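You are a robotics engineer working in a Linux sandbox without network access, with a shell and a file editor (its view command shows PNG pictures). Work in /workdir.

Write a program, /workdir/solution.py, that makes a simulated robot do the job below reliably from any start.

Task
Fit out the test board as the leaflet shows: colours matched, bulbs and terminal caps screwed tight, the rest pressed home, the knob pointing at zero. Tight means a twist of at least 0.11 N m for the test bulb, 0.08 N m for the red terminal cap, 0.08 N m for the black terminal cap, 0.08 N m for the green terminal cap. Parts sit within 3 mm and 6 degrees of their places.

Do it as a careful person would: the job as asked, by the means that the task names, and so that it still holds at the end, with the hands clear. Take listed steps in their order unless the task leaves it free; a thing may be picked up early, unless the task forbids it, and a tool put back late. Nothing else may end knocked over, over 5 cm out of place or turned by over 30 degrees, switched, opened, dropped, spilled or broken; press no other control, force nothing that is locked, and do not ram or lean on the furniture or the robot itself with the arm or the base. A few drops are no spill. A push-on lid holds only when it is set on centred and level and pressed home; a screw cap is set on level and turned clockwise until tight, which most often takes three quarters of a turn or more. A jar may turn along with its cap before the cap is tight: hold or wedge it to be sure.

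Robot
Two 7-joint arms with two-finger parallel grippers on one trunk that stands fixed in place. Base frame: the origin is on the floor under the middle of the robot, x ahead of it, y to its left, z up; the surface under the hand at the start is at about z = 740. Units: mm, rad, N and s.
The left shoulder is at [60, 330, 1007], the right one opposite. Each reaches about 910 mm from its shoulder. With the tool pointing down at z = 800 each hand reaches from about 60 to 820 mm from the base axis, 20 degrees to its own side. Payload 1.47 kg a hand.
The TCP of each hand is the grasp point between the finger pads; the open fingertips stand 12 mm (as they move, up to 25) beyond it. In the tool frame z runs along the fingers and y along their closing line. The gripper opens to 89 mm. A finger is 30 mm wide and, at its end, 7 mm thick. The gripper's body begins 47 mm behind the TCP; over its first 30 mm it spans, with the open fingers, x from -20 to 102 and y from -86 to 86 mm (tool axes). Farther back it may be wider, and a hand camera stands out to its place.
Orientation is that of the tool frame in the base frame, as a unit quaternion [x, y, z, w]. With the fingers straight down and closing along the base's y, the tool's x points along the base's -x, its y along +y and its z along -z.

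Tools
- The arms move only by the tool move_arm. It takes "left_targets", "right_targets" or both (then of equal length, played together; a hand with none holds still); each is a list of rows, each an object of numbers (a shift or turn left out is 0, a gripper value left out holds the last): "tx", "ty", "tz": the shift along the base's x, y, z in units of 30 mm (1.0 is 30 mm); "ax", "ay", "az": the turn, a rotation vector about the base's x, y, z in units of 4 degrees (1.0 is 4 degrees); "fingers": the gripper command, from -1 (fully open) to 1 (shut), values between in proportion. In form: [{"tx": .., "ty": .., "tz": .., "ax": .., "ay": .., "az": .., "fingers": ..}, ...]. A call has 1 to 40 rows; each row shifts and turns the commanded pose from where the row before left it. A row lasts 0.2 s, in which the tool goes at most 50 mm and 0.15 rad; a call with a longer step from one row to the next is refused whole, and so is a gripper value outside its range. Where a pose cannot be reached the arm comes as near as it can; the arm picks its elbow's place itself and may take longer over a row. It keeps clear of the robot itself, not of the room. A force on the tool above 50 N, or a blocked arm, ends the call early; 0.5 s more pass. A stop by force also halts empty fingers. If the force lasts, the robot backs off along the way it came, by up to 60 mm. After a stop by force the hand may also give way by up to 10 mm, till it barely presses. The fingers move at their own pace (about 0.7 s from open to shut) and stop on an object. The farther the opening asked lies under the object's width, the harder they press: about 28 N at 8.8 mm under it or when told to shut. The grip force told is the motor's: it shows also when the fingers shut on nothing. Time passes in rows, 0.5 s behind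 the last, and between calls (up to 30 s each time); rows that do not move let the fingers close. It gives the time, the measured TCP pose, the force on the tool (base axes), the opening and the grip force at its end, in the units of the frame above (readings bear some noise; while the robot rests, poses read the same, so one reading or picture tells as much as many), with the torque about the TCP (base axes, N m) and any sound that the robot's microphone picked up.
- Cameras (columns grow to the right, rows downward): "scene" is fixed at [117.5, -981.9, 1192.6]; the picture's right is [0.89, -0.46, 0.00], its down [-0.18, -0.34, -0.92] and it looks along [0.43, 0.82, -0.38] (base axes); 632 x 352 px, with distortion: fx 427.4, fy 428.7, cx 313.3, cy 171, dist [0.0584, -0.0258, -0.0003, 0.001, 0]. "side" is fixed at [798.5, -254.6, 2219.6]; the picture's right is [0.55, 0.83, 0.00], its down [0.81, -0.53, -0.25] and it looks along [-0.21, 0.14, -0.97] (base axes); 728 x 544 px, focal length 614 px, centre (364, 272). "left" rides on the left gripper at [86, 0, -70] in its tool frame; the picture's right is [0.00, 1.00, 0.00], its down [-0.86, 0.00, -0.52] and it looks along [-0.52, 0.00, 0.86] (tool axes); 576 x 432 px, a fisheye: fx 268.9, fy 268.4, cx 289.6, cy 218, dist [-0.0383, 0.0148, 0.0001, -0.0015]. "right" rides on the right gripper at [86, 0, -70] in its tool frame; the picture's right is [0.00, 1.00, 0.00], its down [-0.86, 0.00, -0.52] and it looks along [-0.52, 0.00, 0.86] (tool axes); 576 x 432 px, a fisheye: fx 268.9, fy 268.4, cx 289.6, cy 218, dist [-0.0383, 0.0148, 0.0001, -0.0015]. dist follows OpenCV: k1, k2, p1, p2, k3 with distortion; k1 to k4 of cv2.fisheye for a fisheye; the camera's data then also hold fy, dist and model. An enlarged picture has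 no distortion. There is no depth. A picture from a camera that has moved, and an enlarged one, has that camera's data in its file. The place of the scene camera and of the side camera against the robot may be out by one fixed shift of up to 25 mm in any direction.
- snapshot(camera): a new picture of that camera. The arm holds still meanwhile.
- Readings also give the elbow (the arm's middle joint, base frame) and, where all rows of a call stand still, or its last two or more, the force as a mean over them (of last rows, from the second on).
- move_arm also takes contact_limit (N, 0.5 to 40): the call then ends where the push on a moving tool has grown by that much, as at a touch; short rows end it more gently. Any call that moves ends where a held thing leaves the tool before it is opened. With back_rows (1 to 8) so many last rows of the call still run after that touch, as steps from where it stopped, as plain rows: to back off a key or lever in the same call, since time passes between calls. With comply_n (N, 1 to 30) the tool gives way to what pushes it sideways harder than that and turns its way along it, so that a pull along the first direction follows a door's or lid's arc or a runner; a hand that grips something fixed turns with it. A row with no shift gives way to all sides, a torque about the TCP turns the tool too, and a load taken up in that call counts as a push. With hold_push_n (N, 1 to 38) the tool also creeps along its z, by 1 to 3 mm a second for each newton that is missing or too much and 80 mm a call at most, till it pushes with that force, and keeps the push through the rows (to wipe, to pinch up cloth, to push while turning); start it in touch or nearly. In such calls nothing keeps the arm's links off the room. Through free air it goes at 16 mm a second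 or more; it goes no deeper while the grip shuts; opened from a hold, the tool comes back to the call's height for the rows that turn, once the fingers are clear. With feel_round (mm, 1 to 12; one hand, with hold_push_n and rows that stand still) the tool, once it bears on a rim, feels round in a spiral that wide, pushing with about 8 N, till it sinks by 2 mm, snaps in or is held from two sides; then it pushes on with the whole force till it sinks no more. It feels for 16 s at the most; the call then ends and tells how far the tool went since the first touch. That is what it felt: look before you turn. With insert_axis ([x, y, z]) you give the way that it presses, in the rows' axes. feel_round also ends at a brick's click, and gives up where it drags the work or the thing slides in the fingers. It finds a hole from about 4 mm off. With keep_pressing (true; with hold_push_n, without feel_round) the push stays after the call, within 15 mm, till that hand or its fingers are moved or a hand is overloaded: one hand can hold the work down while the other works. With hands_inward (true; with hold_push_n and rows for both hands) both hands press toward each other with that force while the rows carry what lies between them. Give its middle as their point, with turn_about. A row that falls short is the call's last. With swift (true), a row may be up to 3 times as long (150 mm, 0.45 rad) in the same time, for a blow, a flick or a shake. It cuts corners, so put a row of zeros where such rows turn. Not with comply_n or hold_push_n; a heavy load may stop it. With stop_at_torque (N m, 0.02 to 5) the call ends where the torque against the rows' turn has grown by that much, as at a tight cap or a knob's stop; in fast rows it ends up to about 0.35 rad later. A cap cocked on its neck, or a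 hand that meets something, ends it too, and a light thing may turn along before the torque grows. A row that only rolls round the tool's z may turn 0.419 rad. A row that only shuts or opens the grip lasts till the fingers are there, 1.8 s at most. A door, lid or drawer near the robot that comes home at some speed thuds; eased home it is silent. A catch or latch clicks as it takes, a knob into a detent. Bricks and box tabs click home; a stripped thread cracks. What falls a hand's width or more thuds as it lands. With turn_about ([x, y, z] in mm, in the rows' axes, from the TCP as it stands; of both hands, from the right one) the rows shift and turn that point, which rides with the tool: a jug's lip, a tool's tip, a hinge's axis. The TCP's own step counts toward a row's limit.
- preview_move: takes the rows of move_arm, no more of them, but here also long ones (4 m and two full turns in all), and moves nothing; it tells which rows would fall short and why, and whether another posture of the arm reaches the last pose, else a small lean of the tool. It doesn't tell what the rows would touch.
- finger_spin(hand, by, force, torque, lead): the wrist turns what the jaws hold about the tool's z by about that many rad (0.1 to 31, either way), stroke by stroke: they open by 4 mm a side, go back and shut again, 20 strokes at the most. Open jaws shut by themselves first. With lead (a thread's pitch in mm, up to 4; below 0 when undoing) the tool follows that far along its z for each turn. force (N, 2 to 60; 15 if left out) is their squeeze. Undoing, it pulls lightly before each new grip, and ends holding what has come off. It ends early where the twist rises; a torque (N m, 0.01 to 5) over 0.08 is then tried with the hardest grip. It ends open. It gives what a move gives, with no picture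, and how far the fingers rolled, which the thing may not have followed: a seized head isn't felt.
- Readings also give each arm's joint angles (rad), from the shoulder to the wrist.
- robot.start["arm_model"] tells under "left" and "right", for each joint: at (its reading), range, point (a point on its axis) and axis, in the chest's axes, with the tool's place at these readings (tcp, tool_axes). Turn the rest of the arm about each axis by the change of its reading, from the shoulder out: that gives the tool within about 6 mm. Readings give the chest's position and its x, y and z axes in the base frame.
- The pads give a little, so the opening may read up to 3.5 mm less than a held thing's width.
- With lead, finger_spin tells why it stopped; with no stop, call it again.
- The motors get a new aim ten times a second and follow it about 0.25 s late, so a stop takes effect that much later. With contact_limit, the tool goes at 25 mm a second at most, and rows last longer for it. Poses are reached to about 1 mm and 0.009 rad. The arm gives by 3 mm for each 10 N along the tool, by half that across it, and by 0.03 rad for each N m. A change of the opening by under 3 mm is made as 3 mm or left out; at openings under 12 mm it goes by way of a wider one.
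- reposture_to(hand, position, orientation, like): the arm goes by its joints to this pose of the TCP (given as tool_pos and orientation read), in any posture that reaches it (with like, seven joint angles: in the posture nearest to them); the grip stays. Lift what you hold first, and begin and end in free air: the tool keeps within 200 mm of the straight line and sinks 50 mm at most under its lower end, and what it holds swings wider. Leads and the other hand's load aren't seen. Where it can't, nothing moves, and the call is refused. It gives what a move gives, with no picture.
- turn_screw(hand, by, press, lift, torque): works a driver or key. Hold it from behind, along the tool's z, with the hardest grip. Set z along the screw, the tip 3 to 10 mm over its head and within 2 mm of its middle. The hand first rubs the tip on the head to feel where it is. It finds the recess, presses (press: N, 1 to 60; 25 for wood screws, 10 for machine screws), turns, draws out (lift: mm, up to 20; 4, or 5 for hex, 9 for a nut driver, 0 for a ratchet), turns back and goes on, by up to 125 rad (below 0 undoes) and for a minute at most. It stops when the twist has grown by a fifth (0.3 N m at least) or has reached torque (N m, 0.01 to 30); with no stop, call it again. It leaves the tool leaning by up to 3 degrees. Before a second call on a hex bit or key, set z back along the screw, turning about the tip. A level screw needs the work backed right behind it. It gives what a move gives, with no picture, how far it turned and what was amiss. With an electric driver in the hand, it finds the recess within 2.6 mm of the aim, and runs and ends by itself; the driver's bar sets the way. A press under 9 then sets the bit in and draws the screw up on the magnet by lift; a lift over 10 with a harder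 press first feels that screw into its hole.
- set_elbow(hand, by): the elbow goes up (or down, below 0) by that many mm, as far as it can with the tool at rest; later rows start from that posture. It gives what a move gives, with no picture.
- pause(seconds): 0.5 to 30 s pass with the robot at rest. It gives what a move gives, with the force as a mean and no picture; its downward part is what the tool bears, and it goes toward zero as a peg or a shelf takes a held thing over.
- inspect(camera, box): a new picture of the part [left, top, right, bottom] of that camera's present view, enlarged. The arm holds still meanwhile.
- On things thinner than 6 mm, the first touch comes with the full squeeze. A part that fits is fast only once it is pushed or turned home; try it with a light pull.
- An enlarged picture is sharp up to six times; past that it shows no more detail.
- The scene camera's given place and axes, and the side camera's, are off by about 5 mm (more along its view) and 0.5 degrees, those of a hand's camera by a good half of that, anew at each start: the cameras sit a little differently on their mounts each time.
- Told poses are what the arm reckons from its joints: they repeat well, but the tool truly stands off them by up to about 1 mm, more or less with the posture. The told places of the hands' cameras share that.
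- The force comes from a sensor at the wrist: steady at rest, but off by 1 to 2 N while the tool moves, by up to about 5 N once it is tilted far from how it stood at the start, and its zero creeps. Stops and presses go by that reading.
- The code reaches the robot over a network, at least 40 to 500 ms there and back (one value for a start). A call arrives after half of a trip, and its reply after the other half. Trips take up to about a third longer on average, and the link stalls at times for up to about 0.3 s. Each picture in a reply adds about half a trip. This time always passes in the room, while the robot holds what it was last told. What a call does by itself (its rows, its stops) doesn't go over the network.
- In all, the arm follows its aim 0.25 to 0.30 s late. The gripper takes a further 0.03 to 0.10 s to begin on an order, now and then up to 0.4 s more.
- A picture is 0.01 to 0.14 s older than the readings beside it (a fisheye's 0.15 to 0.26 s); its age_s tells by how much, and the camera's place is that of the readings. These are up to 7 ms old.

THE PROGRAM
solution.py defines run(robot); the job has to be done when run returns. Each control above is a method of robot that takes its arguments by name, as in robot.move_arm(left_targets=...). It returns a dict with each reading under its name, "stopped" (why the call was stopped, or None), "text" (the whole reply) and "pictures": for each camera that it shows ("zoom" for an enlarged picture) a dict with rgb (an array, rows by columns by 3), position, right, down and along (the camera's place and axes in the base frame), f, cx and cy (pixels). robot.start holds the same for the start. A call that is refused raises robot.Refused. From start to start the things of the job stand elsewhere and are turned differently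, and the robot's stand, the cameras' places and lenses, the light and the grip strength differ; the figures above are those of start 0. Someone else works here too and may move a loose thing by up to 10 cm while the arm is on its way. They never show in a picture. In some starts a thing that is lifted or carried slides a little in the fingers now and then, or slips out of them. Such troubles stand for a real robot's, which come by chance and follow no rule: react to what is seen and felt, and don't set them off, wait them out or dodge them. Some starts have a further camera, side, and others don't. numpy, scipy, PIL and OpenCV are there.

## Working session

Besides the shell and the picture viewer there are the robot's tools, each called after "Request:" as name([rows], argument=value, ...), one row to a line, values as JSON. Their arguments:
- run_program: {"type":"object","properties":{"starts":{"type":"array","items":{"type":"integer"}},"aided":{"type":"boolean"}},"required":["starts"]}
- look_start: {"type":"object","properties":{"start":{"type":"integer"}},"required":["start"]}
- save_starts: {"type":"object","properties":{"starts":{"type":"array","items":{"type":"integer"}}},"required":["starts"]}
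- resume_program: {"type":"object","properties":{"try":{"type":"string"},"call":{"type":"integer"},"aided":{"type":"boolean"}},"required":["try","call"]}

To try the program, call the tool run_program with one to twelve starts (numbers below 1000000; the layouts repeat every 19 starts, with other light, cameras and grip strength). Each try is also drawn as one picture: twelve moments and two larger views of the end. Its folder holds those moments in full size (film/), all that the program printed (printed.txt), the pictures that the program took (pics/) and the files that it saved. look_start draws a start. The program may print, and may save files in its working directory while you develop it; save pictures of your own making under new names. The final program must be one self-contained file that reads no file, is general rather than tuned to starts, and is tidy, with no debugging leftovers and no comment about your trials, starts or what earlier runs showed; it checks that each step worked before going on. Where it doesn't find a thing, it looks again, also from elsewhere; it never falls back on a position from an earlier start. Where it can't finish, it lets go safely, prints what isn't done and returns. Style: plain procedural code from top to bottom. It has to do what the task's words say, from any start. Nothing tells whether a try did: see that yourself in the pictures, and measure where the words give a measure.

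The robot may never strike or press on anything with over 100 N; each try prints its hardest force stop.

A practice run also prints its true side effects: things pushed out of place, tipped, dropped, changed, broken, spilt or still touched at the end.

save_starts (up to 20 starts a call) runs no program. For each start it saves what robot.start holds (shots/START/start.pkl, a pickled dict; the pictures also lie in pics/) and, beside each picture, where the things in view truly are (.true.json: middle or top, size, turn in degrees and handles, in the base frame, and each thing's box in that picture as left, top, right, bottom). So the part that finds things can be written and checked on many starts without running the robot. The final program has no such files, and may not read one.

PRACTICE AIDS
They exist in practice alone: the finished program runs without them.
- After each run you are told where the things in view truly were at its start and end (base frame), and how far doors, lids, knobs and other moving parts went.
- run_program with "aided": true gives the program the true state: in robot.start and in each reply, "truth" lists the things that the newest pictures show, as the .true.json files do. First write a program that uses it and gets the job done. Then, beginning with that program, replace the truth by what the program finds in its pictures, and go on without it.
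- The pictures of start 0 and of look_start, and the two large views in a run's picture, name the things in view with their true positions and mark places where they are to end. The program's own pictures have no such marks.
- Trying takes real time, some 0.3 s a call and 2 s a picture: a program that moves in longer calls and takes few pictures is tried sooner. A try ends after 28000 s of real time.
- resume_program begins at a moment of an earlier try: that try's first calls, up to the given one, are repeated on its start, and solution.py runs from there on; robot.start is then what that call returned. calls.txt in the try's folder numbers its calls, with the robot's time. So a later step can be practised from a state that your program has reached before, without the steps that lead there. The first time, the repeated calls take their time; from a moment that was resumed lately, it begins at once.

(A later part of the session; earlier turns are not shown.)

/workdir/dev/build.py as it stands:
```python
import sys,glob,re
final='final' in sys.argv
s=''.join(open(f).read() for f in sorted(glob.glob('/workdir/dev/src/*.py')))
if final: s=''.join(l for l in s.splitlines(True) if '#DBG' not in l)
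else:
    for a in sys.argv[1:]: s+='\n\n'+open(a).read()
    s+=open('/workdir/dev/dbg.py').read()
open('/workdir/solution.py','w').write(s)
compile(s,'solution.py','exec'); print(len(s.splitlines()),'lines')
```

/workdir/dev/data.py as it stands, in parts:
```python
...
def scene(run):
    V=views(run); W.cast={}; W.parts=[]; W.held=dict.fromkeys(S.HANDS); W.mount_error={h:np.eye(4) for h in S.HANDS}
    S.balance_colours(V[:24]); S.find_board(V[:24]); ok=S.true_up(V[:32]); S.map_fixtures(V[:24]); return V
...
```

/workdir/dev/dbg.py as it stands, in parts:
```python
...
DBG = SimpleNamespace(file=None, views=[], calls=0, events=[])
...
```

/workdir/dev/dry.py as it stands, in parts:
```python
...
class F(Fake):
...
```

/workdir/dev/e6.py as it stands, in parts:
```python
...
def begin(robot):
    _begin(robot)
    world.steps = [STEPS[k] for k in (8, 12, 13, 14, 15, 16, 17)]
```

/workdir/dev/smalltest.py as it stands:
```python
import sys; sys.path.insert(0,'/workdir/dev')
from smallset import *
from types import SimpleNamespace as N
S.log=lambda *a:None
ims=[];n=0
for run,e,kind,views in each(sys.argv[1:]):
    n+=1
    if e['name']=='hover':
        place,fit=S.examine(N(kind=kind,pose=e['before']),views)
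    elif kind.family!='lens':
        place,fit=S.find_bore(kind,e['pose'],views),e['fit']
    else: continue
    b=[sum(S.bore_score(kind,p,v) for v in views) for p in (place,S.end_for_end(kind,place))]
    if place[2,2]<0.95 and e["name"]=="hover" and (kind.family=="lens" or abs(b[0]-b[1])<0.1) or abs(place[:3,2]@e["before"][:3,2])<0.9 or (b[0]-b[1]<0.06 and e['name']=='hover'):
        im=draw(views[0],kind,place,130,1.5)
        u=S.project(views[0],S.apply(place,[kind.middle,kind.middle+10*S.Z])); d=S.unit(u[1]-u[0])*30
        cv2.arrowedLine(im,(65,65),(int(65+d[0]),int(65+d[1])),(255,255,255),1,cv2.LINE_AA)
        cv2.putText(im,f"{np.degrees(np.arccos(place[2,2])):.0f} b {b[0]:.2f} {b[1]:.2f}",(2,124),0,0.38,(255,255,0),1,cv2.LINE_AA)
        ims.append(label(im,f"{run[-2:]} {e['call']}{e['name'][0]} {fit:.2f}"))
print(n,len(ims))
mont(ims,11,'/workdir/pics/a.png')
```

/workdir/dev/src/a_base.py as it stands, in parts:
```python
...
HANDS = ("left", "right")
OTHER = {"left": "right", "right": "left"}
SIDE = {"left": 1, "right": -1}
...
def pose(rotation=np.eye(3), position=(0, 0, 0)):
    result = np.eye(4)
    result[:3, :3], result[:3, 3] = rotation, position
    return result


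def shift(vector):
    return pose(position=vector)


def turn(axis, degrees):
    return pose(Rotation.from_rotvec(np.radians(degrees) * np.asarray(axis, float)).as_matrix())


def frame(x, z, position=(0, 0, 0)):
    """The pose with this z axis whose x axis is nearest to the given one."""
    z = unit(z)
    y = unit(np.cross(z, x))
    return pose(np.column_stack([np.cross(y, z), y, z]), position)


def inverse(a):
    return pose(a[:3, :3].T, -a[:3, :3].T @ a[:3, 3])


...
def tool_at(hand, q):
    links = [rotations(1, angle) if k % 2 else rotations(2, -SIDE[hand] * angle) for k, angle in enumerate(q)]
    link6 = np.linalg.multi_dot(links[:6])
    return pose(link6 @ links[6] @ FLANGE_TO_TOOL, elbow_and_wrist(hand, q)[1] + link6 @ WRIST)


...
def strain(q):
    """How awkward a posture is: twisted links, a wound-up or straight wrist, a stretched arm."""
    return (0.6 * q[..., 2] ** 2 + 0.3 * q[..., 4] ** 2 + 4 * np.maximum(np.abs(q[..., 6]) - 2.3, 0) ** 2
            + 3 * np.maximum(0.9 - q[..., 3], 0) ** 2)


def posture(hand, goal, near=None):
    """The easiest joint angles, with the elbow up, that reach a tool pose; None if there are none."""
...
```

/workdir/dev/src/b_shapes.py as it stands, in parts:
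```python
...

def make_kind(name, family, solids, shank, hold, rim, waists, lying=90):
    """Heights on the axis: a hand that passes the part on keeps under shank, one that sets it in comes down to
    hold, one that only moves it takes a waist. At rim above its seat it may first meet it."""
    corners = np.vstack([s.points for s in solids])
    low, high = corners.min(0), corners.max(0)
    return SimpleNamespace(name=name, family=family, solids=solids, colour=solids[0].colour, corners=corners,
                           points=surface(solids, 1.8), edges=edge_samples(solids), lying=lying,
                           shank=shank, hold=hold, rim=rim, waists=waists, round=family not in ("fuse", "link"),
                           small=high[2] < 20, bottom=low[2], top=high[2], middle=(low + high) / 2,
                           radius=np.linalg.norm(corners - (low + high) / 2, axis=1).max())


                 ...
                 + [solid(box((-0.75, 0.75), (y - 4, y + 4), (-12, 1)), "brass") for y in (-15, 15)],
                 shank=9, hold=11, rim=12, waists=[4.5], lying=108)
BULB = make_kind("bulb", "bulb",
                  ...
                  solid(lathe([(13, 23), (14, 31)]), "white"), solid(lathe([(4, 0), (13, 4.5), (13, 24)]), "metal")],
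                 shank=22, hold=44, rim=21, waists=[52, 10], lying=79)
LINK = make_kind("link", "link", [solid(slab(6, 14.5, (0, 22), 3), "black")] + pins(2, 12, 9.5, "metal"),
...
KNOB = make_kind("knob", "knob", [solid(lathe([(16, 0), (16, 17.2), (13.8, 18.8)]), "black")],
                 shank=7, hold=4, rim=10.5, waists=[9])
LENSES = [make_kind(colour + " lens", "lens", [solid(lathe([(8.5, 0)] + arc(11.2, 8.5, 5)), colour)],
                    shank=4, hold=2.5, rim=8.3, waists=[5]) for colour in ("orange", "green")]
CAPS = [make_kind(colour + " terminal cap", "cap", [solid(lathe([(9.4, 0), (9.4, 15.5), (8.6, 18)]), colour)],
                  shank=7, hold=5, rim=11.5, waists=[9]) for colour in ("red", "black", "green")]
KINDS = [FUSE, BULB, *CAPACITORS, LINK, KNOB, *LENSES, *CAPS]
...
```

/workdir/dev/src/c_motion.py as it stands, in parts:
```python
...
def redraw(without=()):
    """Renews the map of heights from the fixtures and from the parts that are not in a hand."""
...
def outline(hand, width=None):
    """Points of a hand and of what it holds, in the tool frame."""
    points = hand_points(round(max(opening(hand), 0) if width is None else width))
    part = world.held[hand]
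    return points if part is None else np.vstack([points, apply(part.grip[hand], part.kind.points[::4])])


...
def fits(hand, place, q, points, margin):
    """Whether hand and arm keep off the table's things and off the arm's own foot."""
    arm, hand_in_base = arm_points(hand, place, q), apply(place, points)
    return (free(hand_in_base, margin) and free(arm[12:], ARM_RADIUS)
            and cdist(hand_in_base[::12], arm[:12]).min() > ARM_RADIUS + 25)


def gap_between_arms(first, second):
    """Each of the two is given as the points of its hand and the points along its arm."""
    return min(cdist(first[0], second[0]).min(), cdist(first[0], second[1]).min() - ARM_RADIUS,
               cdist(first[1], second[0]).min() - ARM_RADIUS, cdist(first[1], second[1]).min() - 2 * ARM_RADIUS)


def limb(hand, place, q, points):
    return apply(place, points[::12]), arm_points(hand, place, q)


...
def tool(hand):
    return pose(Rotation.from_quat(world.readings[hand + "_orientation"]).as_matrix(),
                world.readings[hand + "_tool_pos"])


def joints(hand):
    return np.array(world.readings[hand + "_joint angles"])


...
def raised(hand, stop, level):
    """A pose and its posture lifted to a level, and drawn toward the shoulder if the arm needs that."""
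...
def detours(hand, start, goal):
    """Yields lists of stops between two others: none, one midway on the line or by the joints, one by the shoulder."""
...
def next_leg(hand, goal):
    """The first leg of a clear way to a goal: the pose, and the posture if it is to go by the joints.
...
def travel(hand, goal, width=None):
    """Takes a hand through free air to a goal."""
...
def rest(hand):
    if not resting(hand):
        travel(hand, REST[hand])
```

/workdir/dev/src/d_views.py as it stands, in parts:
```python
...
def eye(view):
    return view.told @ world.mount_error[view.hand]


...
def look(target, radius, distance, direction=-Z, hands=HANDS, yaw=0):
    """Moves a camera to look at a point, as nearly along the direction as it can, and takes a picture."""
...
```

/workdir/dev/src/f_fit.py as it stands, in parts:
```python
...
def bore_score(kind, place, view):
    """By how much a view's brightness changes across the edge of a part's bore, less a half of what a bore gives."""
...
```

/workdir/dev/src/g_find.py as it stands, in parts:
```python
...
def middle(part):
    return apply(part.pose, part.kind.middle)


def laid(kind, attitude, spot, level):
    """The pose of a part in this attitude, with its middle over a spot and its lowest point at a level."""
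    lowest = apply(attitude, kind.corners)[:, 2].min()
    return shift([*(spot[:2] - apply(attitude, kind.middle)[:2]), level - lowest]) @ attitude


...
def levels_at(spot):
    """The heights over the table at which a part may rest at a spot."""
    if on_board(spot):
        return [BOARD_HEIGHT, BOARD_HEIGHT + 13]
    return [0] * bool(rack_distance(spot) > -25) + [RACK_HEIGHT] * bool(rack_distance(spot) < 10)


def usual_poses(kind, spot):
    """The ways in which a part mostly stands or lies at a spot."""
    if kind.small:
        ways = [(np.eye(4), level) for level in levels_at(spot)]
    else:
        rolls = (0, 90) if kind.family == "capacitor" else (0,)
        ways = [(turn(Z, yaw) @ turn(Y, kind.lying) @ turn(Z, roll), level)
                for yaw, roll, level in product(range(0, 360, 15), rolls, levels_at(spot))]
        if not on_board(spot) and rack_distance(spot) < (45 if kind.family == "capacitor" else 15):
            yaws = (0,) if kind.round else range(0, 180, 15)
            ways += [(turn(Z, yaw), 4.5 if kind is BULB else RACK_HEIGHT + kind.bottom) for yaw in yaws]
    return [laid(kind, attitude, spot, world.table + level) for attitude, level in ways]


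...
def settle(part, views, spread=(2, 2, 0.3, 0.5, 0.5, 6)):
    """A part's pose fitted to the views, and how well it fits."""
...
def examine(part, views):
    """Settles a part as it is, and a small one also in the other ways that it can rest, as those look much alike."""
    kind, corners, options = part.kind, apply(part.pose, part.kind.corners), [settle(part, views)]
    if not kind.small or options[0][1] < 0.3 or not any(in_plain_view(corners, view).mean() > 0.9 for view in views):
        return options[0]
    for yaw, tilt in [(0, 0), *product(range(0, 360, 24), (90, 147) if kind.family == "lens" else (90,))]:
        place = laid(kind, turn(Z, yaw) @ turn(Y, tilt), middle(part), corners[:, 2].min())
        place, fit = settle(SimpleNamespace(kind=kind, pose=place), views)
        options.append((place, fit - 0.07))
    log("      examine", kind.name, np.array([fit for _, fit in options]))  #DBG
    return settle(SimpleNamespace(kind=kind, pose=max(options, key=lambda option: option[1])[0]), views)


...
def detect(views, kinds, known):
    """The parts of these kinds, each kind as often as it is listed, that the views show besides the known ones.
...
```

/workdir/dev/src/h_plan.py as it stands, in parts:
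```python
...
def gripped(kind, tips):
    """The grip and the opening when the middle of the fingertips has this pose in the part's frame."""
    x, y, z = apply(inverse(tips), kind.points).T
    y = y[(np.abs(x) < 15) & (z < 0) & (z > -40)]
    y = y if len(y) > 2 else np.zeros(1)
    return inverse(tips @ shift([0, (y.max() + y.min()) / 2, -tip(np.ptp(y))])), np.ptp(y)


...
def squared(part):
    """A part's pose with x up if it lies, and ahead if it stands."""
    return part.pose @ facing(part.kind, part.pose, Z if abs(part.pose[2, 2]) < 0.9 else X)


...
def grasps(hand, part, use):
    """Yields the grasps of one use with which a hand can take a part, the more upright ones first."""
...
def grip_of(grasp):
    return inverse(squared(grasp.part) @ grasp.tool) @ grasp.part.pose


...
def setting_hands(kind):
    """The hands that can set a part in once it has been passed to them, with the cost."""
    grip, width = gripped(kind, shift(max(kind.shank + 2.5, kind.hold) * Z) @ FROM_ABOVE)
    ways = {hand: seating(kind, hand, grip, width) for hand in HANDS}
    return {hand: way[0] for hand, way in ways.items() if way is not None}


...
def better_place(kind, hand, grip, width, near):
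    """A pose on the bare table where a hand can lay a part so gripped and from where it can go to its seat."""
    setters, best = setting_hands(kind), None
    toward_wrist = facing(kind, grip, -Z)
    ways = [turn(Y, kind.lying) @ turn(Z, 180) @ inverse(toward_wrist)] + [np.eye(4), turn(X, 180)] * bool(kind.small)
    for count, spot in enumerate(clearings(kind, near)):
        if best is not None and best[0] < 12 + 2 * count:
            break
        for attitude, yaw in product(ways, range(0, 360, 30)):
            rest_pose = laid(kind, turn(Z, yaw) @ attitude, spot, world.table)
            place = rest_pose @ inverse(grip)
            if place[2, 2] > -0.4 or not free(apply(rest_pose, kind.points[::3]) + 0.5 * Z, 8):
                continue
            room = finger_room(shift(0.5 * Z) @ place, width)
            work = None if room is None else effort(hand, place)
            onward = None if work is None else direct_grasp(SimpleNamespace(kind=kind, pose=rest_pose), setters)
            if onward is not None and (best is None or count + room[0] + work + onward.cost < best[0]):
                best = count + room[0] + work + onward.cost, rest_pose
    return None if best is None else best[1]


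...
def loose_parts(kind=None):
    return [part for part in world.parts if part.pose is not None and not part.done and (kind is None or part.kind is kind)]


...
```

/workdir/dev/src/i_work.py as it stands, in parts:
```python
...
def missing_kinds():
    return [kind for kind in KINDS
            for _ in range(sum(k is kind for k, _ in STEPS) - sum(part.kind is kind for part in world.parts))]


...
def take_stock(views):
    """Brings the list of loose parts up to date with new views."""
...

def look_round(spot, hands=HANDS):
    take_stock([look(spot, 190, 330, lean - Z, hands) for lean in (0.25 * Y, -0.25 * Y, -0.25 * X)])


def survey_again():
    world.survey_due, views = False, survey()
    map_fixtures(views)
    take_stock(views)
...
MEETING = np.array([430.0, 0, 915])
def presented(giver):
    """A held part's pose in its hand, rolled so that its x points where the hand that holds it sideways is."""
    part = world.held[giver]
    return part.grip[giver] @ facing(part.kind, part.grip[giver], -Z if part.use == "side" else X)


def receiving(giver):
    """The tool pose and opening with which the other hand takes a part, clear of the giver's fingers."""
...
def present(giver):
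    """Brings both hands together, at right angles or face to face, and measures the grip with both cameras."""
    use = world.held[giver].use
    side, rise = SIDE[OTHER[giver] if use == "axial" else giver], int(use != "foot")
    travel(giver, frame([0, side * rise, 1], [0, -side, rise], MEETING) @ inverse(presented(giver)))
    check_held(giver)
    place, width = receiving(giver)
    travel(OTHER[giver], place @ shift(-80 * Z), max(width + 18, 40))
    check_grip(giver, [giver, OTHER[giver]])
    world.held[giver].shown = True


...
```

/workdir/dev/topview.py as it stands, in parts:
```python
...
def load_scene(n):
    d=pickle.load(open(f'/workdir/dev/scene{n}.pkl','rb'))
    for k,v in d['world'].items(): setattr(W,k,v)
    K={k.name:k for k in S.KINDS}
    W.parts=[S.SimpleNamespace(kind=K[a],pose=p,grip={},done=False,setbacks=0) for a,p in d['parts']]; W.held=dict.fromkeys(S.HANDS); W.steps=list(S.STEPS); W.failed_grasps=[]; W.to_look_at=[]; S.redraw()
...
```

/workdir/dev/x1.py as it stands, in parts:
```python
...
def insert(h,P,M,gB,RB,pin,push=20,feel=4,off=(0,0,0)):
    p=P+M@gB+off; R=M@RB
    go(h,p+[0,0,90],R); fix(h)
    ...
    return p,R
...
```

View /workdir/pics/a.png

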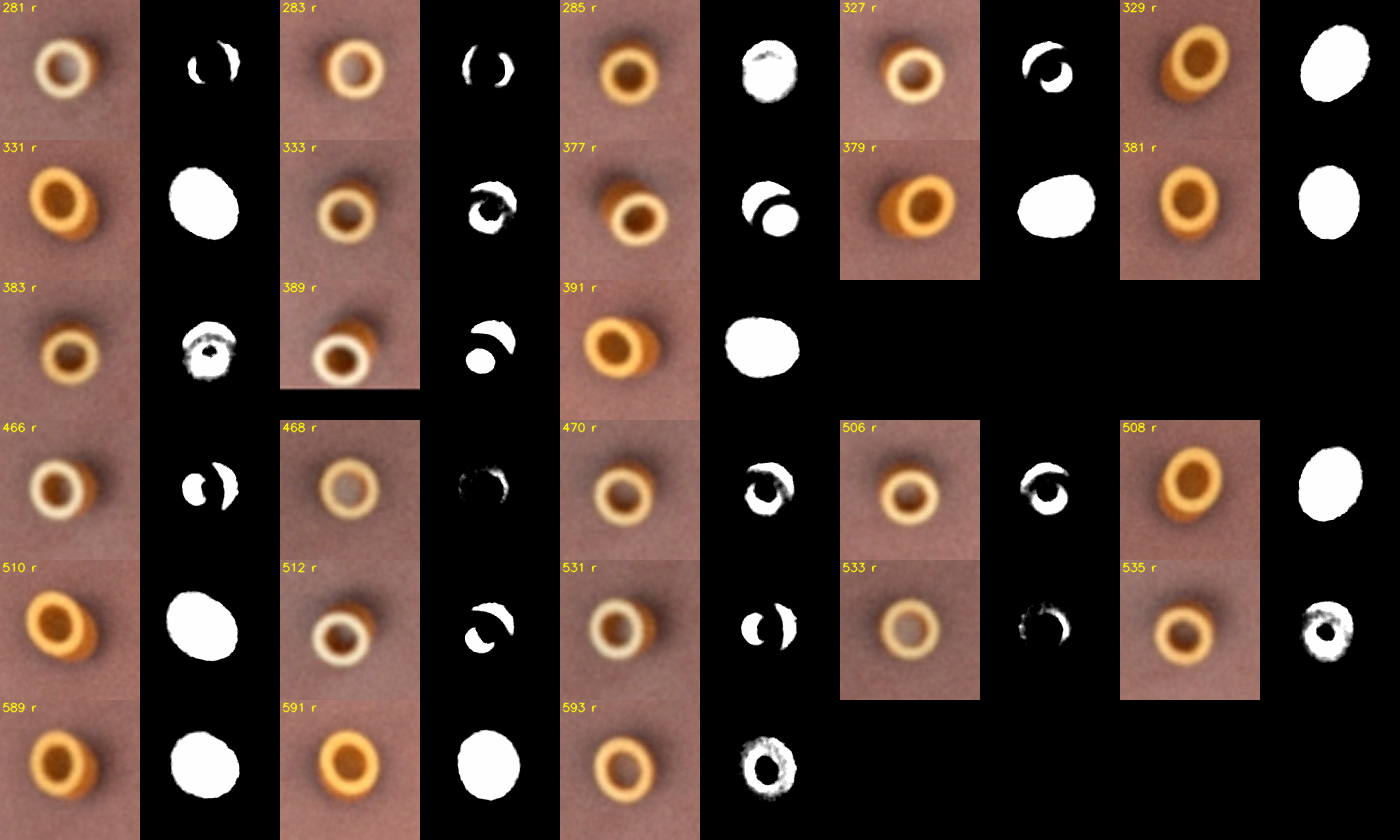

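```bash
cd /workdir && cat dev/dry.py | head -80; cat dev/evalplan.py | head -40
```

```text
"""dry run of the whole job on saved scenes with a kinematic robot and perfect perception"""
import sys; sys.path.insert(0,'/workdir/dev')
from topview import *
from fake import Fake
import time
class F(Fake):
    verbose=False
    def move_arm(s,**k):
        r=super().move_arm(**k); r['text']=''
        if 'feel_round' in k:
            h=[h for h in S.HANDS if h+'_targets' in k][0]; s.put(h,S.shift(-(W.held[h].kind.entry+2)*S.Z)@s.pose(h)); r['text']='heard: snap'
        elif 'hold_push_n' in k: r['text']=''
        return r
    def finger_spin(s,hand,**k): s.r=dict(s.r,text='rose to the torque'); s.n+=1; return s.r
def shuts_on(h,w): W.robot.r[h+'_width']=w; W.readings=W.robot.r; return True
S.shuts_on=shuts_on
S.refine=lambda kind,place,*a:(place,1.0)
S.aim_pointer=S.find_bore=lambda *a:a[-2]; S.examine=lambda p,v:(p.pose,1.0)
S.press_home=S.screw_tight=lambda *a:(True,0); S.turn_to_zero=lambda *a:True; S.find_pins=lambda k,p,*a:p; S.map_fixtures=lambda v:None
_drag=S.drag
def drag(g):
    g.part.pose=S.shift(g.way)@g.part.pose; _drag(g)
S.drag=drag
def sink(h,goal,*a): S.nudge(h,goal+2.5*S.Z-S.tool(h)[:3,3]); W.sounds=["snap"]
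S.sink=sink
S.event=lambda *a,**k:None
for n in map(int,sys.argv[1:]):
    S.DBG.file=open(f'/tmp/dry{n}.txt','w',buffering=1)
    robot=F(n); S.begin(robot); load_scene(n); t=time.time(); truth_parts=list(W.parts)
    def stock(v):
        for p in truth_parts:
            if not any(p is q for q in W.parts) and p.pose is not None: W.parts.append(p)
        S.redraw()
    S.take_stock=stock
    for p in W.parts: p.fit=1.0
    bad=[]; S.persist(S.make_safe)
    while W.steps:
        if not S.persist(S.advance,W.steps[0][0]): bad.append(W.steps[0][0].name)
        W.steps.pop(0)
    for h in S.HANDS: S.rest(h)
    print(n,'calls',robot.n,'time',round(robot.r['time']),'cpu',round(time.time()-t),bad,flush=True)
import sys; sys.path.insert(0,'/workdir/dev')
from topview import *
import time
def short(g): 
    T=S.squared(g.part)@g.tool
    return f"{g.part.kind.name.replace(' capacitor','C').replace(' terminal cap','T').replace(' lens','L')}:{g.hand[0]}{g.use[0]}{g.cost:.0f}/t{np.degrees(np.arccos(min(1,-T[2,2]))):.0f}/g{g.gap-g.width:.0f}"
for n in map(int,sys.argv[1:]):
    load_scene(n); out=[]; t=time.time()
    while W.steps:
        kind,seat=W.steps[0]; part=None
        for attempt in range(4):
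            g=S.choose_grasp(kind)
            if g is None: out.append('NONE:'+kind.name+str([S.middle(p).round().tolist() for p in S.loose_parts(kind)])); break
            if g.use!='carry': part=g.part; out.append(short(g)); break
            S.redraw([g.part]); P=S.better_place(g.part.kind,g.hand,S.grip_of(g),g.width,S.middle(g.part))
            out.append('['+short(g)+f' {S.middle(g.part)[:2].round()}->{P[:2,3].round()}]'); g.part.pose=P
        part=part or S.loose_parts(kind)[0]
        part.pose=W.board@seat; part.done=True; W.steps.pop(0); S.redraw()
    print(n,round(time.time()-t),' '.join(out),flush=True)
```

```bash
cd /workdir && cat > dev/t1.py <<'EOF'
import sys
src=open('/workdir/dev/dry.py').read().split('for n in map')[0]; exec(src)
from types import SimpleNamespace as N
from itertools import islice
S.DBG.file=open('/tmp/x.txt','w')
robot=F(0); S.begin(robot); load_scene(0)
for h in S.HANDS: S.rest(h)
for hand in S.HANDS:
    grip,width=S.gripped(S.KNOB,S.shift(7*S.Z))
    W.held={h:None for h in S.HANDS}; W.held[hand]=N(kind=S.KNOB,grip={hand:grip},use='foot',width=width)
    goal=S.frame([0,0,1],[0,-S.SIDE[hand],0],S.MEETING)@S.inverse(S.presented(hand))
    here=(S.tool(hand),S.joints(hand)); end=goal,S.posture(hand,goal)
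    print(hand,here[1],goal[:3,3],end[1],None if end[1] is None else S.strain(end[1]),S.next_leg(hand,goal))
    for rise in (0,):
        up,over=(S.raised(hand,s,W.table+rise) for s in (here,end))
        for name,stops in enumerate(S.detours(hand,up,over)):
          stops=stops+[over]
          for a,b in zip([up]+stops,stops):
            count = int((np.abs(b[1] - a[1]) * [700, 700, 700, 600, 300, 300, 130]).max() / 20) + 3
            way = [(S.tool_at(hand, q), q) for q in np.linspace(a[1], b[1], count)]
            track = np.array([place[:3, 3] for place, _ in way])
            pts=S.outline(hand); o=S.OTHER[hand]; still=S.limb(o,S.tool(o),S.joints(o),S.outline(o))
            print(rise,name,'dev',round(np.linalg.norm(track - np.linspace(track[0], track[-1], count), axis=1).max()),'sink',round(track[[0, -1], 2].min()-track[:, 2].min()),'fits',all(S.fits(hand,p,q,pts,12) for p,q in way),'gap',min(round(S.gap_between_arms(S.limb(hand,p,q,pts),still)) for p,q in way[::4]))
W.held={h:None for h in S.HANDS}
kind=S.LENSES[0]; part=S.loose_parts(kind)[0]
part.pose=S.laid(kind,S.frame(S.X,[-0.43,-0.33,-0.84]),np.array([449.3,-375.4]),W.table)
S.redraw([part]); setters=S.setting_hands(kind); print(setters)
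for h in S.HANDS:
    for use in ('carry','foot','side'):
        for g in islice(S.grasps(h,part,use),12):
            print(h,use,round(g.cost,1),(S.squared(part)@g.tool)[:3,2],g.tool[:3,2],round(g.width,1),use=='carry' and S.better_place(kind,h,S.grip_of(g),g.width,S.middle(part)) is not None)
EOF
python3 dev/t1.py
```

```text
left [-0.61 -0.36  0.    2.28  0.    1.22 -0.  ] [430.    17.65 915.  ] [-0.04  0.85  0.21  2.14 -1.49 -1.4   0.15] 0.6956962444795449 (array([[  0.66,  -0.3 ,   0.68, 666.69],
       [ -0.47,  -0.88,   0.07, 396.75],
       [  0.58,  -0.37,  -0.73, 925.57],
       [  0.  ,   0.  ,   0.  ,   1.  ]]), array([-0.32,  0.25,  0.1 ,  2.21, -0.75, -0.09,  0.07]))
0 0 dev 296 sink 26 fits True gap 394
0 1 dev 238 sink 0 fits True gap 312
0 1 dev 113 sink 0 fits True gap 297
0 2 dev 0 sink 0 fits True gap 458
0 2 dev 296 sink 26 fits True gap 394
0 3 dev 17 sink 0 fits True gap 458
0 3 dev 235 sink 26 fits True gap 394
0 4 dev 97 sink 0 fits True gap 458
0 4 dev 100 sink 27 fits True gap 434
right [-0.61 -0.36  0.    2.28  0.    1.22 -0.  ] [430.   -17.65 915.  ] [-0.04  0.85  0.21  2.14 -1.49 -1.4   0.15] 0.6956962444795449 None
0 0 dev 296 sink 26 fits False gap 392
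0 1 dev 238 sink 0 fits True gap 312
0 1 dev 113 sink 0 fits False gap 297
0 2 dev 0 sink 0 fits True gap 458
0 2 dev 296 sink 26 fits False gap 392
0 3 dev 17 sink 0 fits True gap 458
0 3 dev 235 sink 26 fits False gap 392
0 4 dev 97 sink 0 fits True gap 458
0 4 dev 100 sink 27 fits False gap 434
{'right': np.float64(6.050590223810334)}
left carry 24.5 [ 0.28 -0.28 -0.92] [-0.54 -0.39  0.74] 16.9 True
left carry 30.4 [ 0.28 -0.28 -0.92] [-0.54 -0.39  0.74] 16.9 True
left carry 39.7 [ 0.08 -0.41 -0.91] [-0.33 -0.37  0.87] 16.9 True
left carry 32.3 [ 0.47 -0.24 -0.85] [-0.65 -0.48  0.59] 16.9 False
left carry 32.3 [ 0.47 -0.24 -0.85] [-0.65 -0.48  0.59] 16.9 True
left carry 40.1 [ 0.28 -0.41 -0.87] [-0.45 -0.5   0.74] 16.9 True
left carry 42.1 [ 0.64 -0.18 -0.74] [-0.74 -0.54  0.41] 16.9 False
left carry 42.2 [ 0.64 -0.18 -0.74] [-0.74 -0.54  0.41] 16.9 True
right carry 2.2 [-0.04 -0.03 -1.  ] [-0.5   0.    0.87] 17.0 False
right carry 2.8 [-0.04 -0.03 -1.  ] [-0.5   0.    0.87] 17.0 False
right carry 7.0 [ 0.13  0.1  -0.99] [-0.67  0.    0.74] 17.0 False
right carry 7.2 [ 0.13  0.1  -0.99] [-0.67  0.    0.74] 17.0 False
right carry 6.6 [-0.2  -0.16 -0.97] [-0.31  0.    0.95] 17.0 True
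right carry 7.2 [-0.2  -0.16 -0.97] [-0.31  0.    0.95] 17.0 False
right carry 6.2 [-0.11  0.05 -0.99] [-0.49  0.1   0.87] 17.0 False
right carry 8.1 [-0.11  0.05 -0.99] [-0.49  0.1   0.87] 17.0 True
right carry 6.9 [ 0.02 -0.12 -0.99] [-0.49 -0.1   0.87] 17.0 False
right carry 10.1 [ 0.02 -0.12 -0.99] [-0.49 -0.1   0.87] 17.0 False
right carry 9.9 [ 0.03  0.2  -0.98] [-0.65  0.14  0.74] 17.0 False
right carry 13.3 [ 0.2  -0.02 -0.98] [-0.65 -0.14  0.74] 17.0 True
right foot 18.5 [-0.43 -0.33 -0.84] [0. 0. 1.] 17.0 False
right foot 16.4 [-0.43 -0.33 -0.84] [0. 0. 1.] 17.0 False
right foot 18.6 [-0.43 -0.33 -0.84] [0. 0. 1.] 17.0 False
right foot 22.2 [-0.43 -0.33 -0.84] [0. 0. 1.] 17.0 False
right foot 19.5 [-0.43 -0.33 -0.84] [0. 0. 1.] 17.0 False
right foot 18.5 [-0.43 -0.33 -0.84] [0. 0. 1.] 17.0 False
right foot 36.6 [-0.43 -0.33 -0.84] [0. 0. 1.] 16.9 False
right foot 36.7 [-0.43 -0.33 -0.84] [0. 0. 1.] 16.9 False
right foot 43.6 [-0.43 -0.33 -0.84] [0. 0. 1.] 16.9 False
right foot 43.6 [-0.43 -0.33 -0.84] [0. 0. 1.] 16.9 False
right foot 43.4 [-0.43 -0.33 -0.84] [0. 0. 1.] 16.9 False
right foot 43.5 [-0.43 -0.33 -0.84] [0. 0. 1.] 16.9 False
right side 25.1 [ 0.67  0.51 -0.54] [-1.  0.  0.] 17.0 False
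right side 30.1 [ 0.53  0.67 -0.53] [-0.98  0.21  0.  ] 17.0 False
right side 28.1 [ 0.58  0.45 -0.68] [-0.98  0.    0.17] 17.0 False
right side 31.1 [ 0.44  0.6  -0.67] [-0.96  0.2   0.17] 17.0 False
right side 29.4 [ 0.36  0.79 -0.5 ] [-0.91  0.41  0.  ] 16.9 False
right side 31.3 [ 0.28  0.72 -0.63] [-0.9   0.4   0.17] 16.9 False
right side 34.1 [ 0.1   0.81 -0.58] [-0.8   0.58  0.17] 16.9 False
right side 37.7 [-0.08  0.86 -0.5 ] [-0.66  0.73  0.17] 17.0 False
```

```bash
cd /workdir && cat > dev/t2.py <<'EOF'
import sys
src=open('/workdir/dev/dry.py').read().split('for n in map')[0]; exec(src)
from types import SimpleNamespace as N
S.DBG.file=open('/tmp/x.txt','w')
for z,xdir in ((1000,[0,0,1]),(1030,[0,0,1]),(960,[1,0,1]),(1000,[1,0,1]),(960,[1,0,0]),(960,[-1,0,1]),(1000,[-1,0,1])):
  out=[]
  for n in (0,1,2,5,9,12):
    robot=F(n); S.begin(robot); load_scene(n)
    W.parts=[N(kind=k,pose=W.board@s) for k,s in S.STEPS]; S.redraw()
    for hand in S.HANDS:
        W.held={h:None for h in S.HANDS}
        try:
            st='rest'
            for h in S.HANDS: S.rest(h)
            grip,width=S.gripped(S.KNOB,S.shift(7*S.Z))
            W.held[hand]=N(kind=S.KNOB,grip={hand:grip},use='foot',width=width)
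            goal=S.frame(xdir,[0,-S.SIDE[hand],0],[430,0,z])@S.inverse(S.presented(hand))
            st='giver'; S.travel(hand,goal)
            place,w=S.receiving(hand); st='taker'; S.travel(S.OTHER[hand],place@S.shift(-80*S.Z),50)
            q=[S.posture(hand,goal),S.posture(S.OTHER[hand],place),S.posture(hand,goal@S.shift(-70*S.Z)),S.joints(S.OTHER[hand])]
            st='back'; W.held[hand]=None; S.rest(hand); S.rest(S.OTHER[hand])
            out.append('ok'); last=[(round(float(S.strain(a)),1),round(float(np.abs(a[:,None]-S.JOINT_RANGE).min()),2)) for a in q]
        except S.Setback as e: out.append(st); last=None
  print(z,xdir,out,last,flush=True)
EOF
python3 dev/t2.py
```

```text
1000 [0, 0, 1] ['ok', 'ok', 'ok', 'ok', 'ok', 'ok', 'ok', 'ok', 'ok', 'ok', 'ok', 'ok'] [(0.7, 0.11), (0.7, 0.1), (1.0, 0.19), (1.2, 0.42)]
1030 [0, 0, 1] ['ok', 'ok', 'ok', 'ok', 'ok', 'ok', 'ok', 'ok', 'ok', 'ok', 'ok', 'ok'] [(0.6, 0.01), (1.0, 0.43), (0.9, 0.14), (0.9, 0.04)]
960 [1, 0, 1] ['ok', 'ok', 'ok', 'ok', 'ok', 'ok', 'ok', 'ok', 'ok', 'ok', 'ok', 'ok'] [(0.9, 0.45), (0.9, 0.44), (0.9, 0.12), (0.7, 0.43)]
1000 [1, 0, 1] ['ok', 'ok', 'ok', 'ok', 'ok', 'ok', 'ok', 'ok', 'ok', 'ok', 'ok', 'ok'] [(1.0, 0.44), (1.3, 0.43), (0.9, 0.12), (0.9, 0.02)]
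960 [1, 0, 0] ['ok', 'ok', 'ok', 'ok', 'ok', 'ok', 'ok', 'ok', 'ok', 'ok', 'ok', 'ok'] [(1.0, 0.45), (1.1, 0.44), (1.2, 0.42), (0.9, 0.43)]
960 [-1, 0, 1] ['ok', 'ok', 'ok', 'ok', 'ok', 'ok', 'ok', 'ok', 'ok', 'ok', 'ok', 'ok'] [(0.6, 0.05), (0.6, 0.01), (0.8, 0.08), (1.0, 0.13)]
1000 [-1, 0, 1] ['ok', 'ok', 'ok', 'ok', 'ok', 'ok', 'ok', 'ok', 'ok', 'ok', 'ok', 'ok'] [(0.6, 0.05), (0.6, 0.01), (0.8, 0.08), (1.0, 0.13)]
```

```bash
cd /workdir && grep -n "lying" dev/src/*.py && python3 - <<'EOF'
p='dev/src/i_work.py'; s=open(p).read()
s=s.replace('''    side, rise = SIDE[OTHER[giver] if use == "axial" else giver], int(use != "foot")
    travel(giver, frame([0, side * rise, 1], [0, -side, rise], MEETING) @ inverse(presented(giver)))
''','''    across = SIDE[OTHER[giver] if use == "axial" else giver] * Y
    own = frame(X + Z, -across, MEETING + 45 * Z) if use == "foot" else frame(Z + across, Z - across, MEETING)
    travel(giver, own @ inverse(presented(giver)))
''')
s=s.replace('''def look_round(spot, hands=HANDS):
    take_stock([look(spot, 190, 330, lean - Z, hands) for lean in (0.25 * Y, -0.25 * Y, -0.25 * X)])
''','''def look_round(spot, hands=HANDS):
    """Looks at a spot from three sides; again more aslant, where less gleams, if a part is still missing."""
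    for slant in (0.25, 0.75):
        take_stock([look(spot, 190, 330, slant * side - Z, hands) for side in (Y, -Y, -X)])
        if not missing_kinds():
            return
''')
open(p,'w').write(s)

p='dev/src/b_shapes.py'; s=open(p).read()
s=s.replace("waists, lying=90):","waists, rests=(90,)):")
s=s.replace('''one that only moves it takes a waist. At rim above its seat it may first meet it."""''','''one that only moves it takes a waist. At rim above its seat it may first meet it.
    The rests are the tilts of its axis at which it can stay on the table."""''')
s=s.replace("lying=lying,","rests=rests,").replace("lying=108","rests=[108]").replace("lying=79","rests=[79]")
s=s.replace("shank=7, hold=4, rim=10.5, waists=[9])","shank=7, hold=4, rim=10.5, waists=[9], rests=[90, 0, 180])")
s=s.replace('''shank=4, hold=2.5, rim=8.3, waists=[5]) for colour in ("orange", "green")]''','''shank=4, hold=2.5, rim=8.3, waists=[5], rests=[90, 0, 180, 147]) for colour in ("orange", "green")]''')
s=s.replace('''shank=7, hold=5, rim=11.5, waists=[9]) for colour''','''shank=7, hold=5, rim=11.5, waists=[9], rests=[90, 0, 180]) for colour''')
open(p,'w').write(s)

p='dev/src/g_find.py'; s=open(p).read()
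s=s.replace('''        ways = [(turn(Z, yaw) @ turn(Y, kind.lying) @ turn(Z, roll), level)
                for yaw, roll, level in product(range(0, 360, 15), rolls, levels_at(spot))]''','''        ways = [(turn(Z, yaw) @ turn(Y, tilt) @ turn(Z, roll), level)
                for yaw, tilt, roll, level in product(range(0, 360, 15), kind.rests, rolls, levels_at(spot))]''')
s=s.replace('''    for yaw, tilt in [(0, 0), *product(range(0, 360, 24), (90, 147) if kind.family == "lens" else (90,))]:''','''    for yaw, tilt in [(0, 0)] + [(yaw, tilt) for yaw, tilt in product(range(0, 360, 24), kind.rests) if 0 < tilt < 180]:''')
open(p,'w').write(s)

p='dev/src/h_plan.py'; s=open(p).read()
s=s.replace('''    ways = [turn(Y, kind.lying) @ turn(Z, 180) @ inverse(toward_wrist)] + [np.eye(4), turn(X, 180)] * bool(kind.small)''','''    ways = [turn(Y, tilt) @ turn(Z, 180) @ inverse(toward_wrist) for tilt in kind.rests]''')
open(p,'w').write(s)
EOF
grep -n "lying" dev/src/*.py; python3 dev/build.py; python3 dev/t1.py | grep carry
cat > dev/t3.py <<'EOF'
import sys; sys.path.insert(0,'/workdir/dev')
from data import *
V=scene('runs/033_start0'); by={v.call:v for v in V}
for calls in ((329,331,333),(377,379,381),(508,510,512),(589,591,593),(329,331,327)):
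    P=S.detect([by[c] for c in calls],[S.LENSES[0]],[])
    print(calls,[(S.middle(p),p.pose[:3,2],round(p.fit,2)) for p in P])
EOF
python3 dev/t3.py
```

```text
dev/src/b_shapes.py:92:def make_kind(name, family, solids, shank, hold, rim, waists, lying=90):
dev/src/b_shapes.py:98:                           points=surface(solids, 1.8), edges=edge_samples(solids), lying=lying,
dev/src/b_shapes.py:124:                 shank=9, hold=11, rim=12, waists=[4.5], lying=108)
dev/src/b_shapes.py:128:                 shank=22, hold=44, rim=21, waists=[52, 10], lying=79)
dev/src/g_find.py:106:        ways = [(turn(Z, yaw) @ turn(Y, kind.lying) @ turn(Z, roll), level)
dev/src/h_plan.py:176:    ways = [turn(Y, kind.lying) @ turn(Z, 180) @ inverse(toward_wrist)] + [np.eye(4), turn(X, 180)] * bool(kind.small)
2329 lines
left carry 24.5 [ 0.28 -0.28 -0.92] [-0.54 -0.39  0.74] 16.9 True
left carry 30.4 [ 0.28 -0.28 -0.92] [-0.54 -0.39  0.74] 16.9 True
left carry 39.7 [ 0.08 -0.41 -0.91] [-0.33 -0.37  0.87] 16.9 True
left carry 32.3 [ 0.47 -0.24 -0.85] [-0.65 -0.48  0.59] 16.9 True
left carry 32.3 [ 0.47 -0.24 -0.85] [-0.65 -0.48  0.59] 16.9 True
left carry 40.1 [ 0.28 -0.41 -0.87] [-0.45 -0.5   0.74] 16.9 True
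left carry 42.1 [ 0.64 -0.18 -0.74] [-0.74 -0.54  0.41] 16.9 True
left carry 42.2 [ 0.64 -0.18 -0.74] [-0.74 -0.54  0.41] 16.9 True
right carry 2.2 [-0.04 -0.03 -1.  ] [-0.5   0.    0.87] 17.0 True
right carry 2.8 [-0.04 -0.03 -1.  ] [-0.5   0.    0.87] 17.0 True
right carry 7.0 [ 0.13  0.1  -0.99] [-0.67  0.    0.74] 17.0 True
right carry 7.2 [ 0.13  0.1  -0.99] [-0.67  0.    0.74] 17.0 True
right carry 6.6 [-0.2  -0.16 -0.97] [-0.31  0.    0.95] 17.0 True
right carry 7.2 [-0.2  -0.16 -0.97] [-0.31  0.    0.95] 17.0 True
right carry 6.2 [-0.11  0.05 -0.99] [-0.49  0.1   0.87] 17.0 True
right carry 8.1 [-0.11  0.05 -0.99] [-0.49  0.1   0.87] 17.0 True
right carry 6.9 [ 0.02 -0.12 -0.99] [-0.49 -0.1   0.87] 17.0 True
right carry 10.1 [ 0.02 -0.12 -0.99] [-0.49 -0.1   0.87] 17.0 True
right carry 9.9 [ 0.03  0.2  -0.98] [-0.65  0.14  0.74] 17.0 True
right carry 13.3 [ 0.2  -0.02 -0.98] [-0.65 -0.14  0.74] 17.0 True
(329, 331, 333) [(array([ 448.83, -374.27,  749.71]), array([-0.45,  0.31, -0.84]), 1.17)]
(377, 379, 381) [(array([ 449.72, -374.43,  748.99]), array([-0.48,  0.88,  0.  ]), 1.19)]
(508, 510, 512) [(array([ 468.07, -326.86,  749.86]), array([ 0.37, -0.4 , -0.84]), 1.11)]
(589, 591, 593) [(array([ 467.71, -326.06,  748.61]), array([-0.,  0., -1.]), 1.49)]
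(329, 331, 327) [(array([ 449.17, -374.52,  749.23]), array([-0.54,  0.1 , -0.84]), 1.1)]
```

```bash
cd /workdir && python3 - <<'EOF'
p='dev/src/g_find.py'; s=open(p).read()
s=s.replace('''    return settle(SimpleNamespace(kind=kind, pose=max(options, key=lambda option: option[1])[0]), views)
''','''    merits = [fit + 0.3 * np.mean([np.clip(bore_score(kind, place, view), 0, 1) for view in views]) for place, fit in options]
    return settle(SimpleNamespace(kind=kind, pose=options[np.argmax(merits)][0]), views)
''')
open(p,'w').write(s)
EOF
python3 dev/build.py; export OMP_NUM_THREADS=1; python3 dev/t3.py & python3 dev/smalltest.py '033_*' '032_*' '031_*' '025_*'; wait
```

```text
2330 lines
(329, 331, 333) [(array([ 449.81, -374.82,  748.67]), array([-0., -0., -1.]), 1.43)]
(377, 379, 381) [(array([ 449.87, -374.89,  748.88]), array([-0.,  0., -1.]), 1.45)]
(508, 510, 512) [(array([ 467.59, -325.85,  748.65]), array([ 0.,  0., -1.]), 1.43)]
(589, 591, 593) [(array([ 467.67, -326.13,  748.66]), array([-0., -0., -1.]), 1.5)]
(329, 331, 327) [(array([ 449.84, -374.89,  748.61]), array([-0.,  0., -1.]), 1.41)]
617 45
```

View /workdir/pics/a.png

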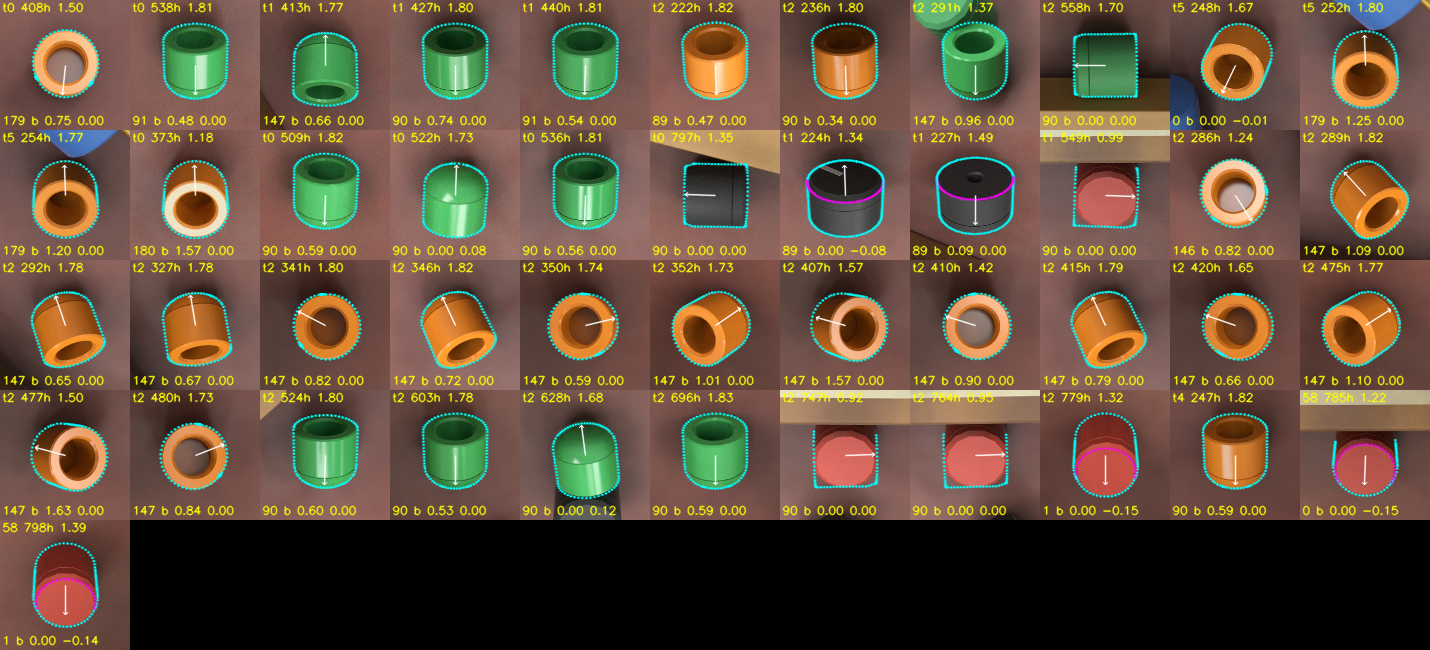

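```bash
cd /workdir && python3 - <<'EOF'
p='dev/src/g_find.py'; s=open(p).read()
s=s.replace('''    for yaw, tilt in [(0, 0)] + [(yaw, tilt) for yaw, tilt in product(range(0, 360, 24), kind.rests) if 0 < tilt < 180]:
        place = laid(kind, turn(Z, yaw) @ turn(Y, tilt), middle(part), corners[:, 2].min())
        place, fit = settle(SimpleNamespace(kind=kind, pose=place), views)
        options.append((place, fit - 0.07))
''','''    for tilt in kind.rests:
        for yaw in range(0, 360, 24 if 0 < tilt < 180 else 360):
            place = laid(kind, turn(Z, yaw) @ turn(Y, tilt), middle(part), corners[:, 2].min())
            place, fit = settle(SimpleNamespace(kind=kind, pose=place), views)
            options.append((place, fit - 0.07))
''')
open(p,'w').write(s)
EOF
python3 dev/build.py; export OMP_NUM_THREADS=1; python3 dev/smalltest.py '033_*' '032_*' '031_*' '025_*'; cat dev/dryall.sh
```

```text
2331 lines
617 45
cd /workdir; export OMP_NUM_THREADS=1
python3 dev/dry.py 0 2 4 6 8 10 12 14 16 18 > /tmp/d1.txt 2>&1 &
python3 dev/dry.py 1 3 5 7 9 11 13 15 17 > /tmp/d2.txt 2>&1
wait; cat /tmp/d1.txt /tmp/d2.txt | uniq -c | cut -c1-160
```

View /workdir/pics/a.png

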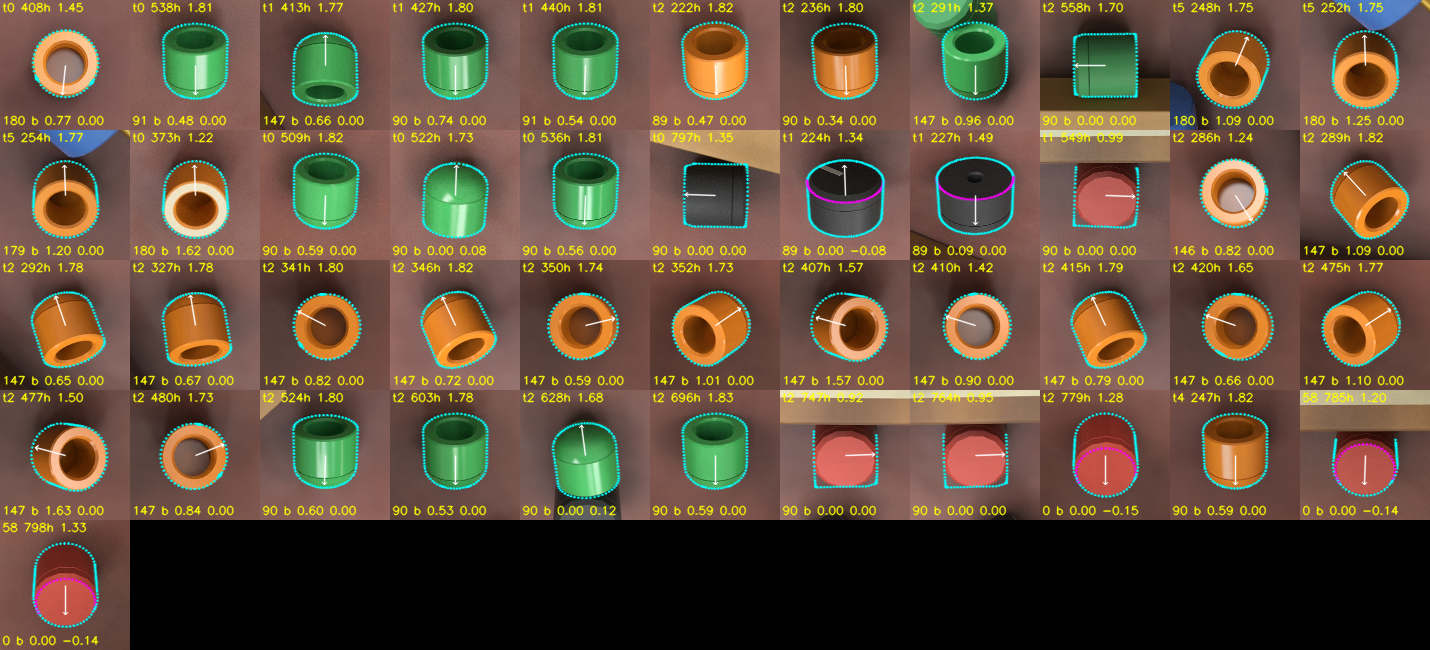

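```bash
cd /workdir && bash dev/dryall.sh 2>&1 | sort | uniq -c | sort -k2 -n | cut -c1-150
```

```text
      1       1 0 calls 314 time 787 cpu 28 []
      1       1 1 calls 352 time 889 cpu 34 []
      1       1 10 calls 344 time 873 cpu 76 []
      1       1 11 calls 356 time 918 cpu 75 []
      1       1 12 calls 363 time 926 cpu 33 []
      1       1 13 calls 301 time 753 cpu 28 []
      1       1 14 calls 788 time 1834 cpu 50 ['black capacitor']
      1       1 15 calls 340 time 860 cpu 81 []
      1       1 16 calls 313 time 792 cpu 30 []
      1       1 17 calls 347 time 886 cpu 31 []
      1       1 18 calls 359 time 906 cpu 57 []
      1       1 2 calls 341 time 861 cpu 56 []
      1       1 3 calls 306 time 777 cpu 28 []
      1       1 4 calls 347 time 877 cpu 32 []
      1       1 5 calls 333 time 855 cpu 36 []
      1       1 6 calls 306 time 777 cpu 43 []
      1       1 7 calls 328 time 835 cpu 30 []
      1       1 8 calls 330 time 845 cpu 29 []
      1       1 9 calls 346 time 873 cpu 31 []
      3       1 Setback: the link had to be dragged free
      1       2 Setback: the link had to be dragged free
      1      30 Setback: the black capacitor has to be taken otherwise
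```

```bash
cd /workdir && cp -r dev/src dev/src_034 && python3 dev/build.py && rm -rf runs/02[6-9]_*/pics runs/030_*/pics
```

```text
2331 lines
```

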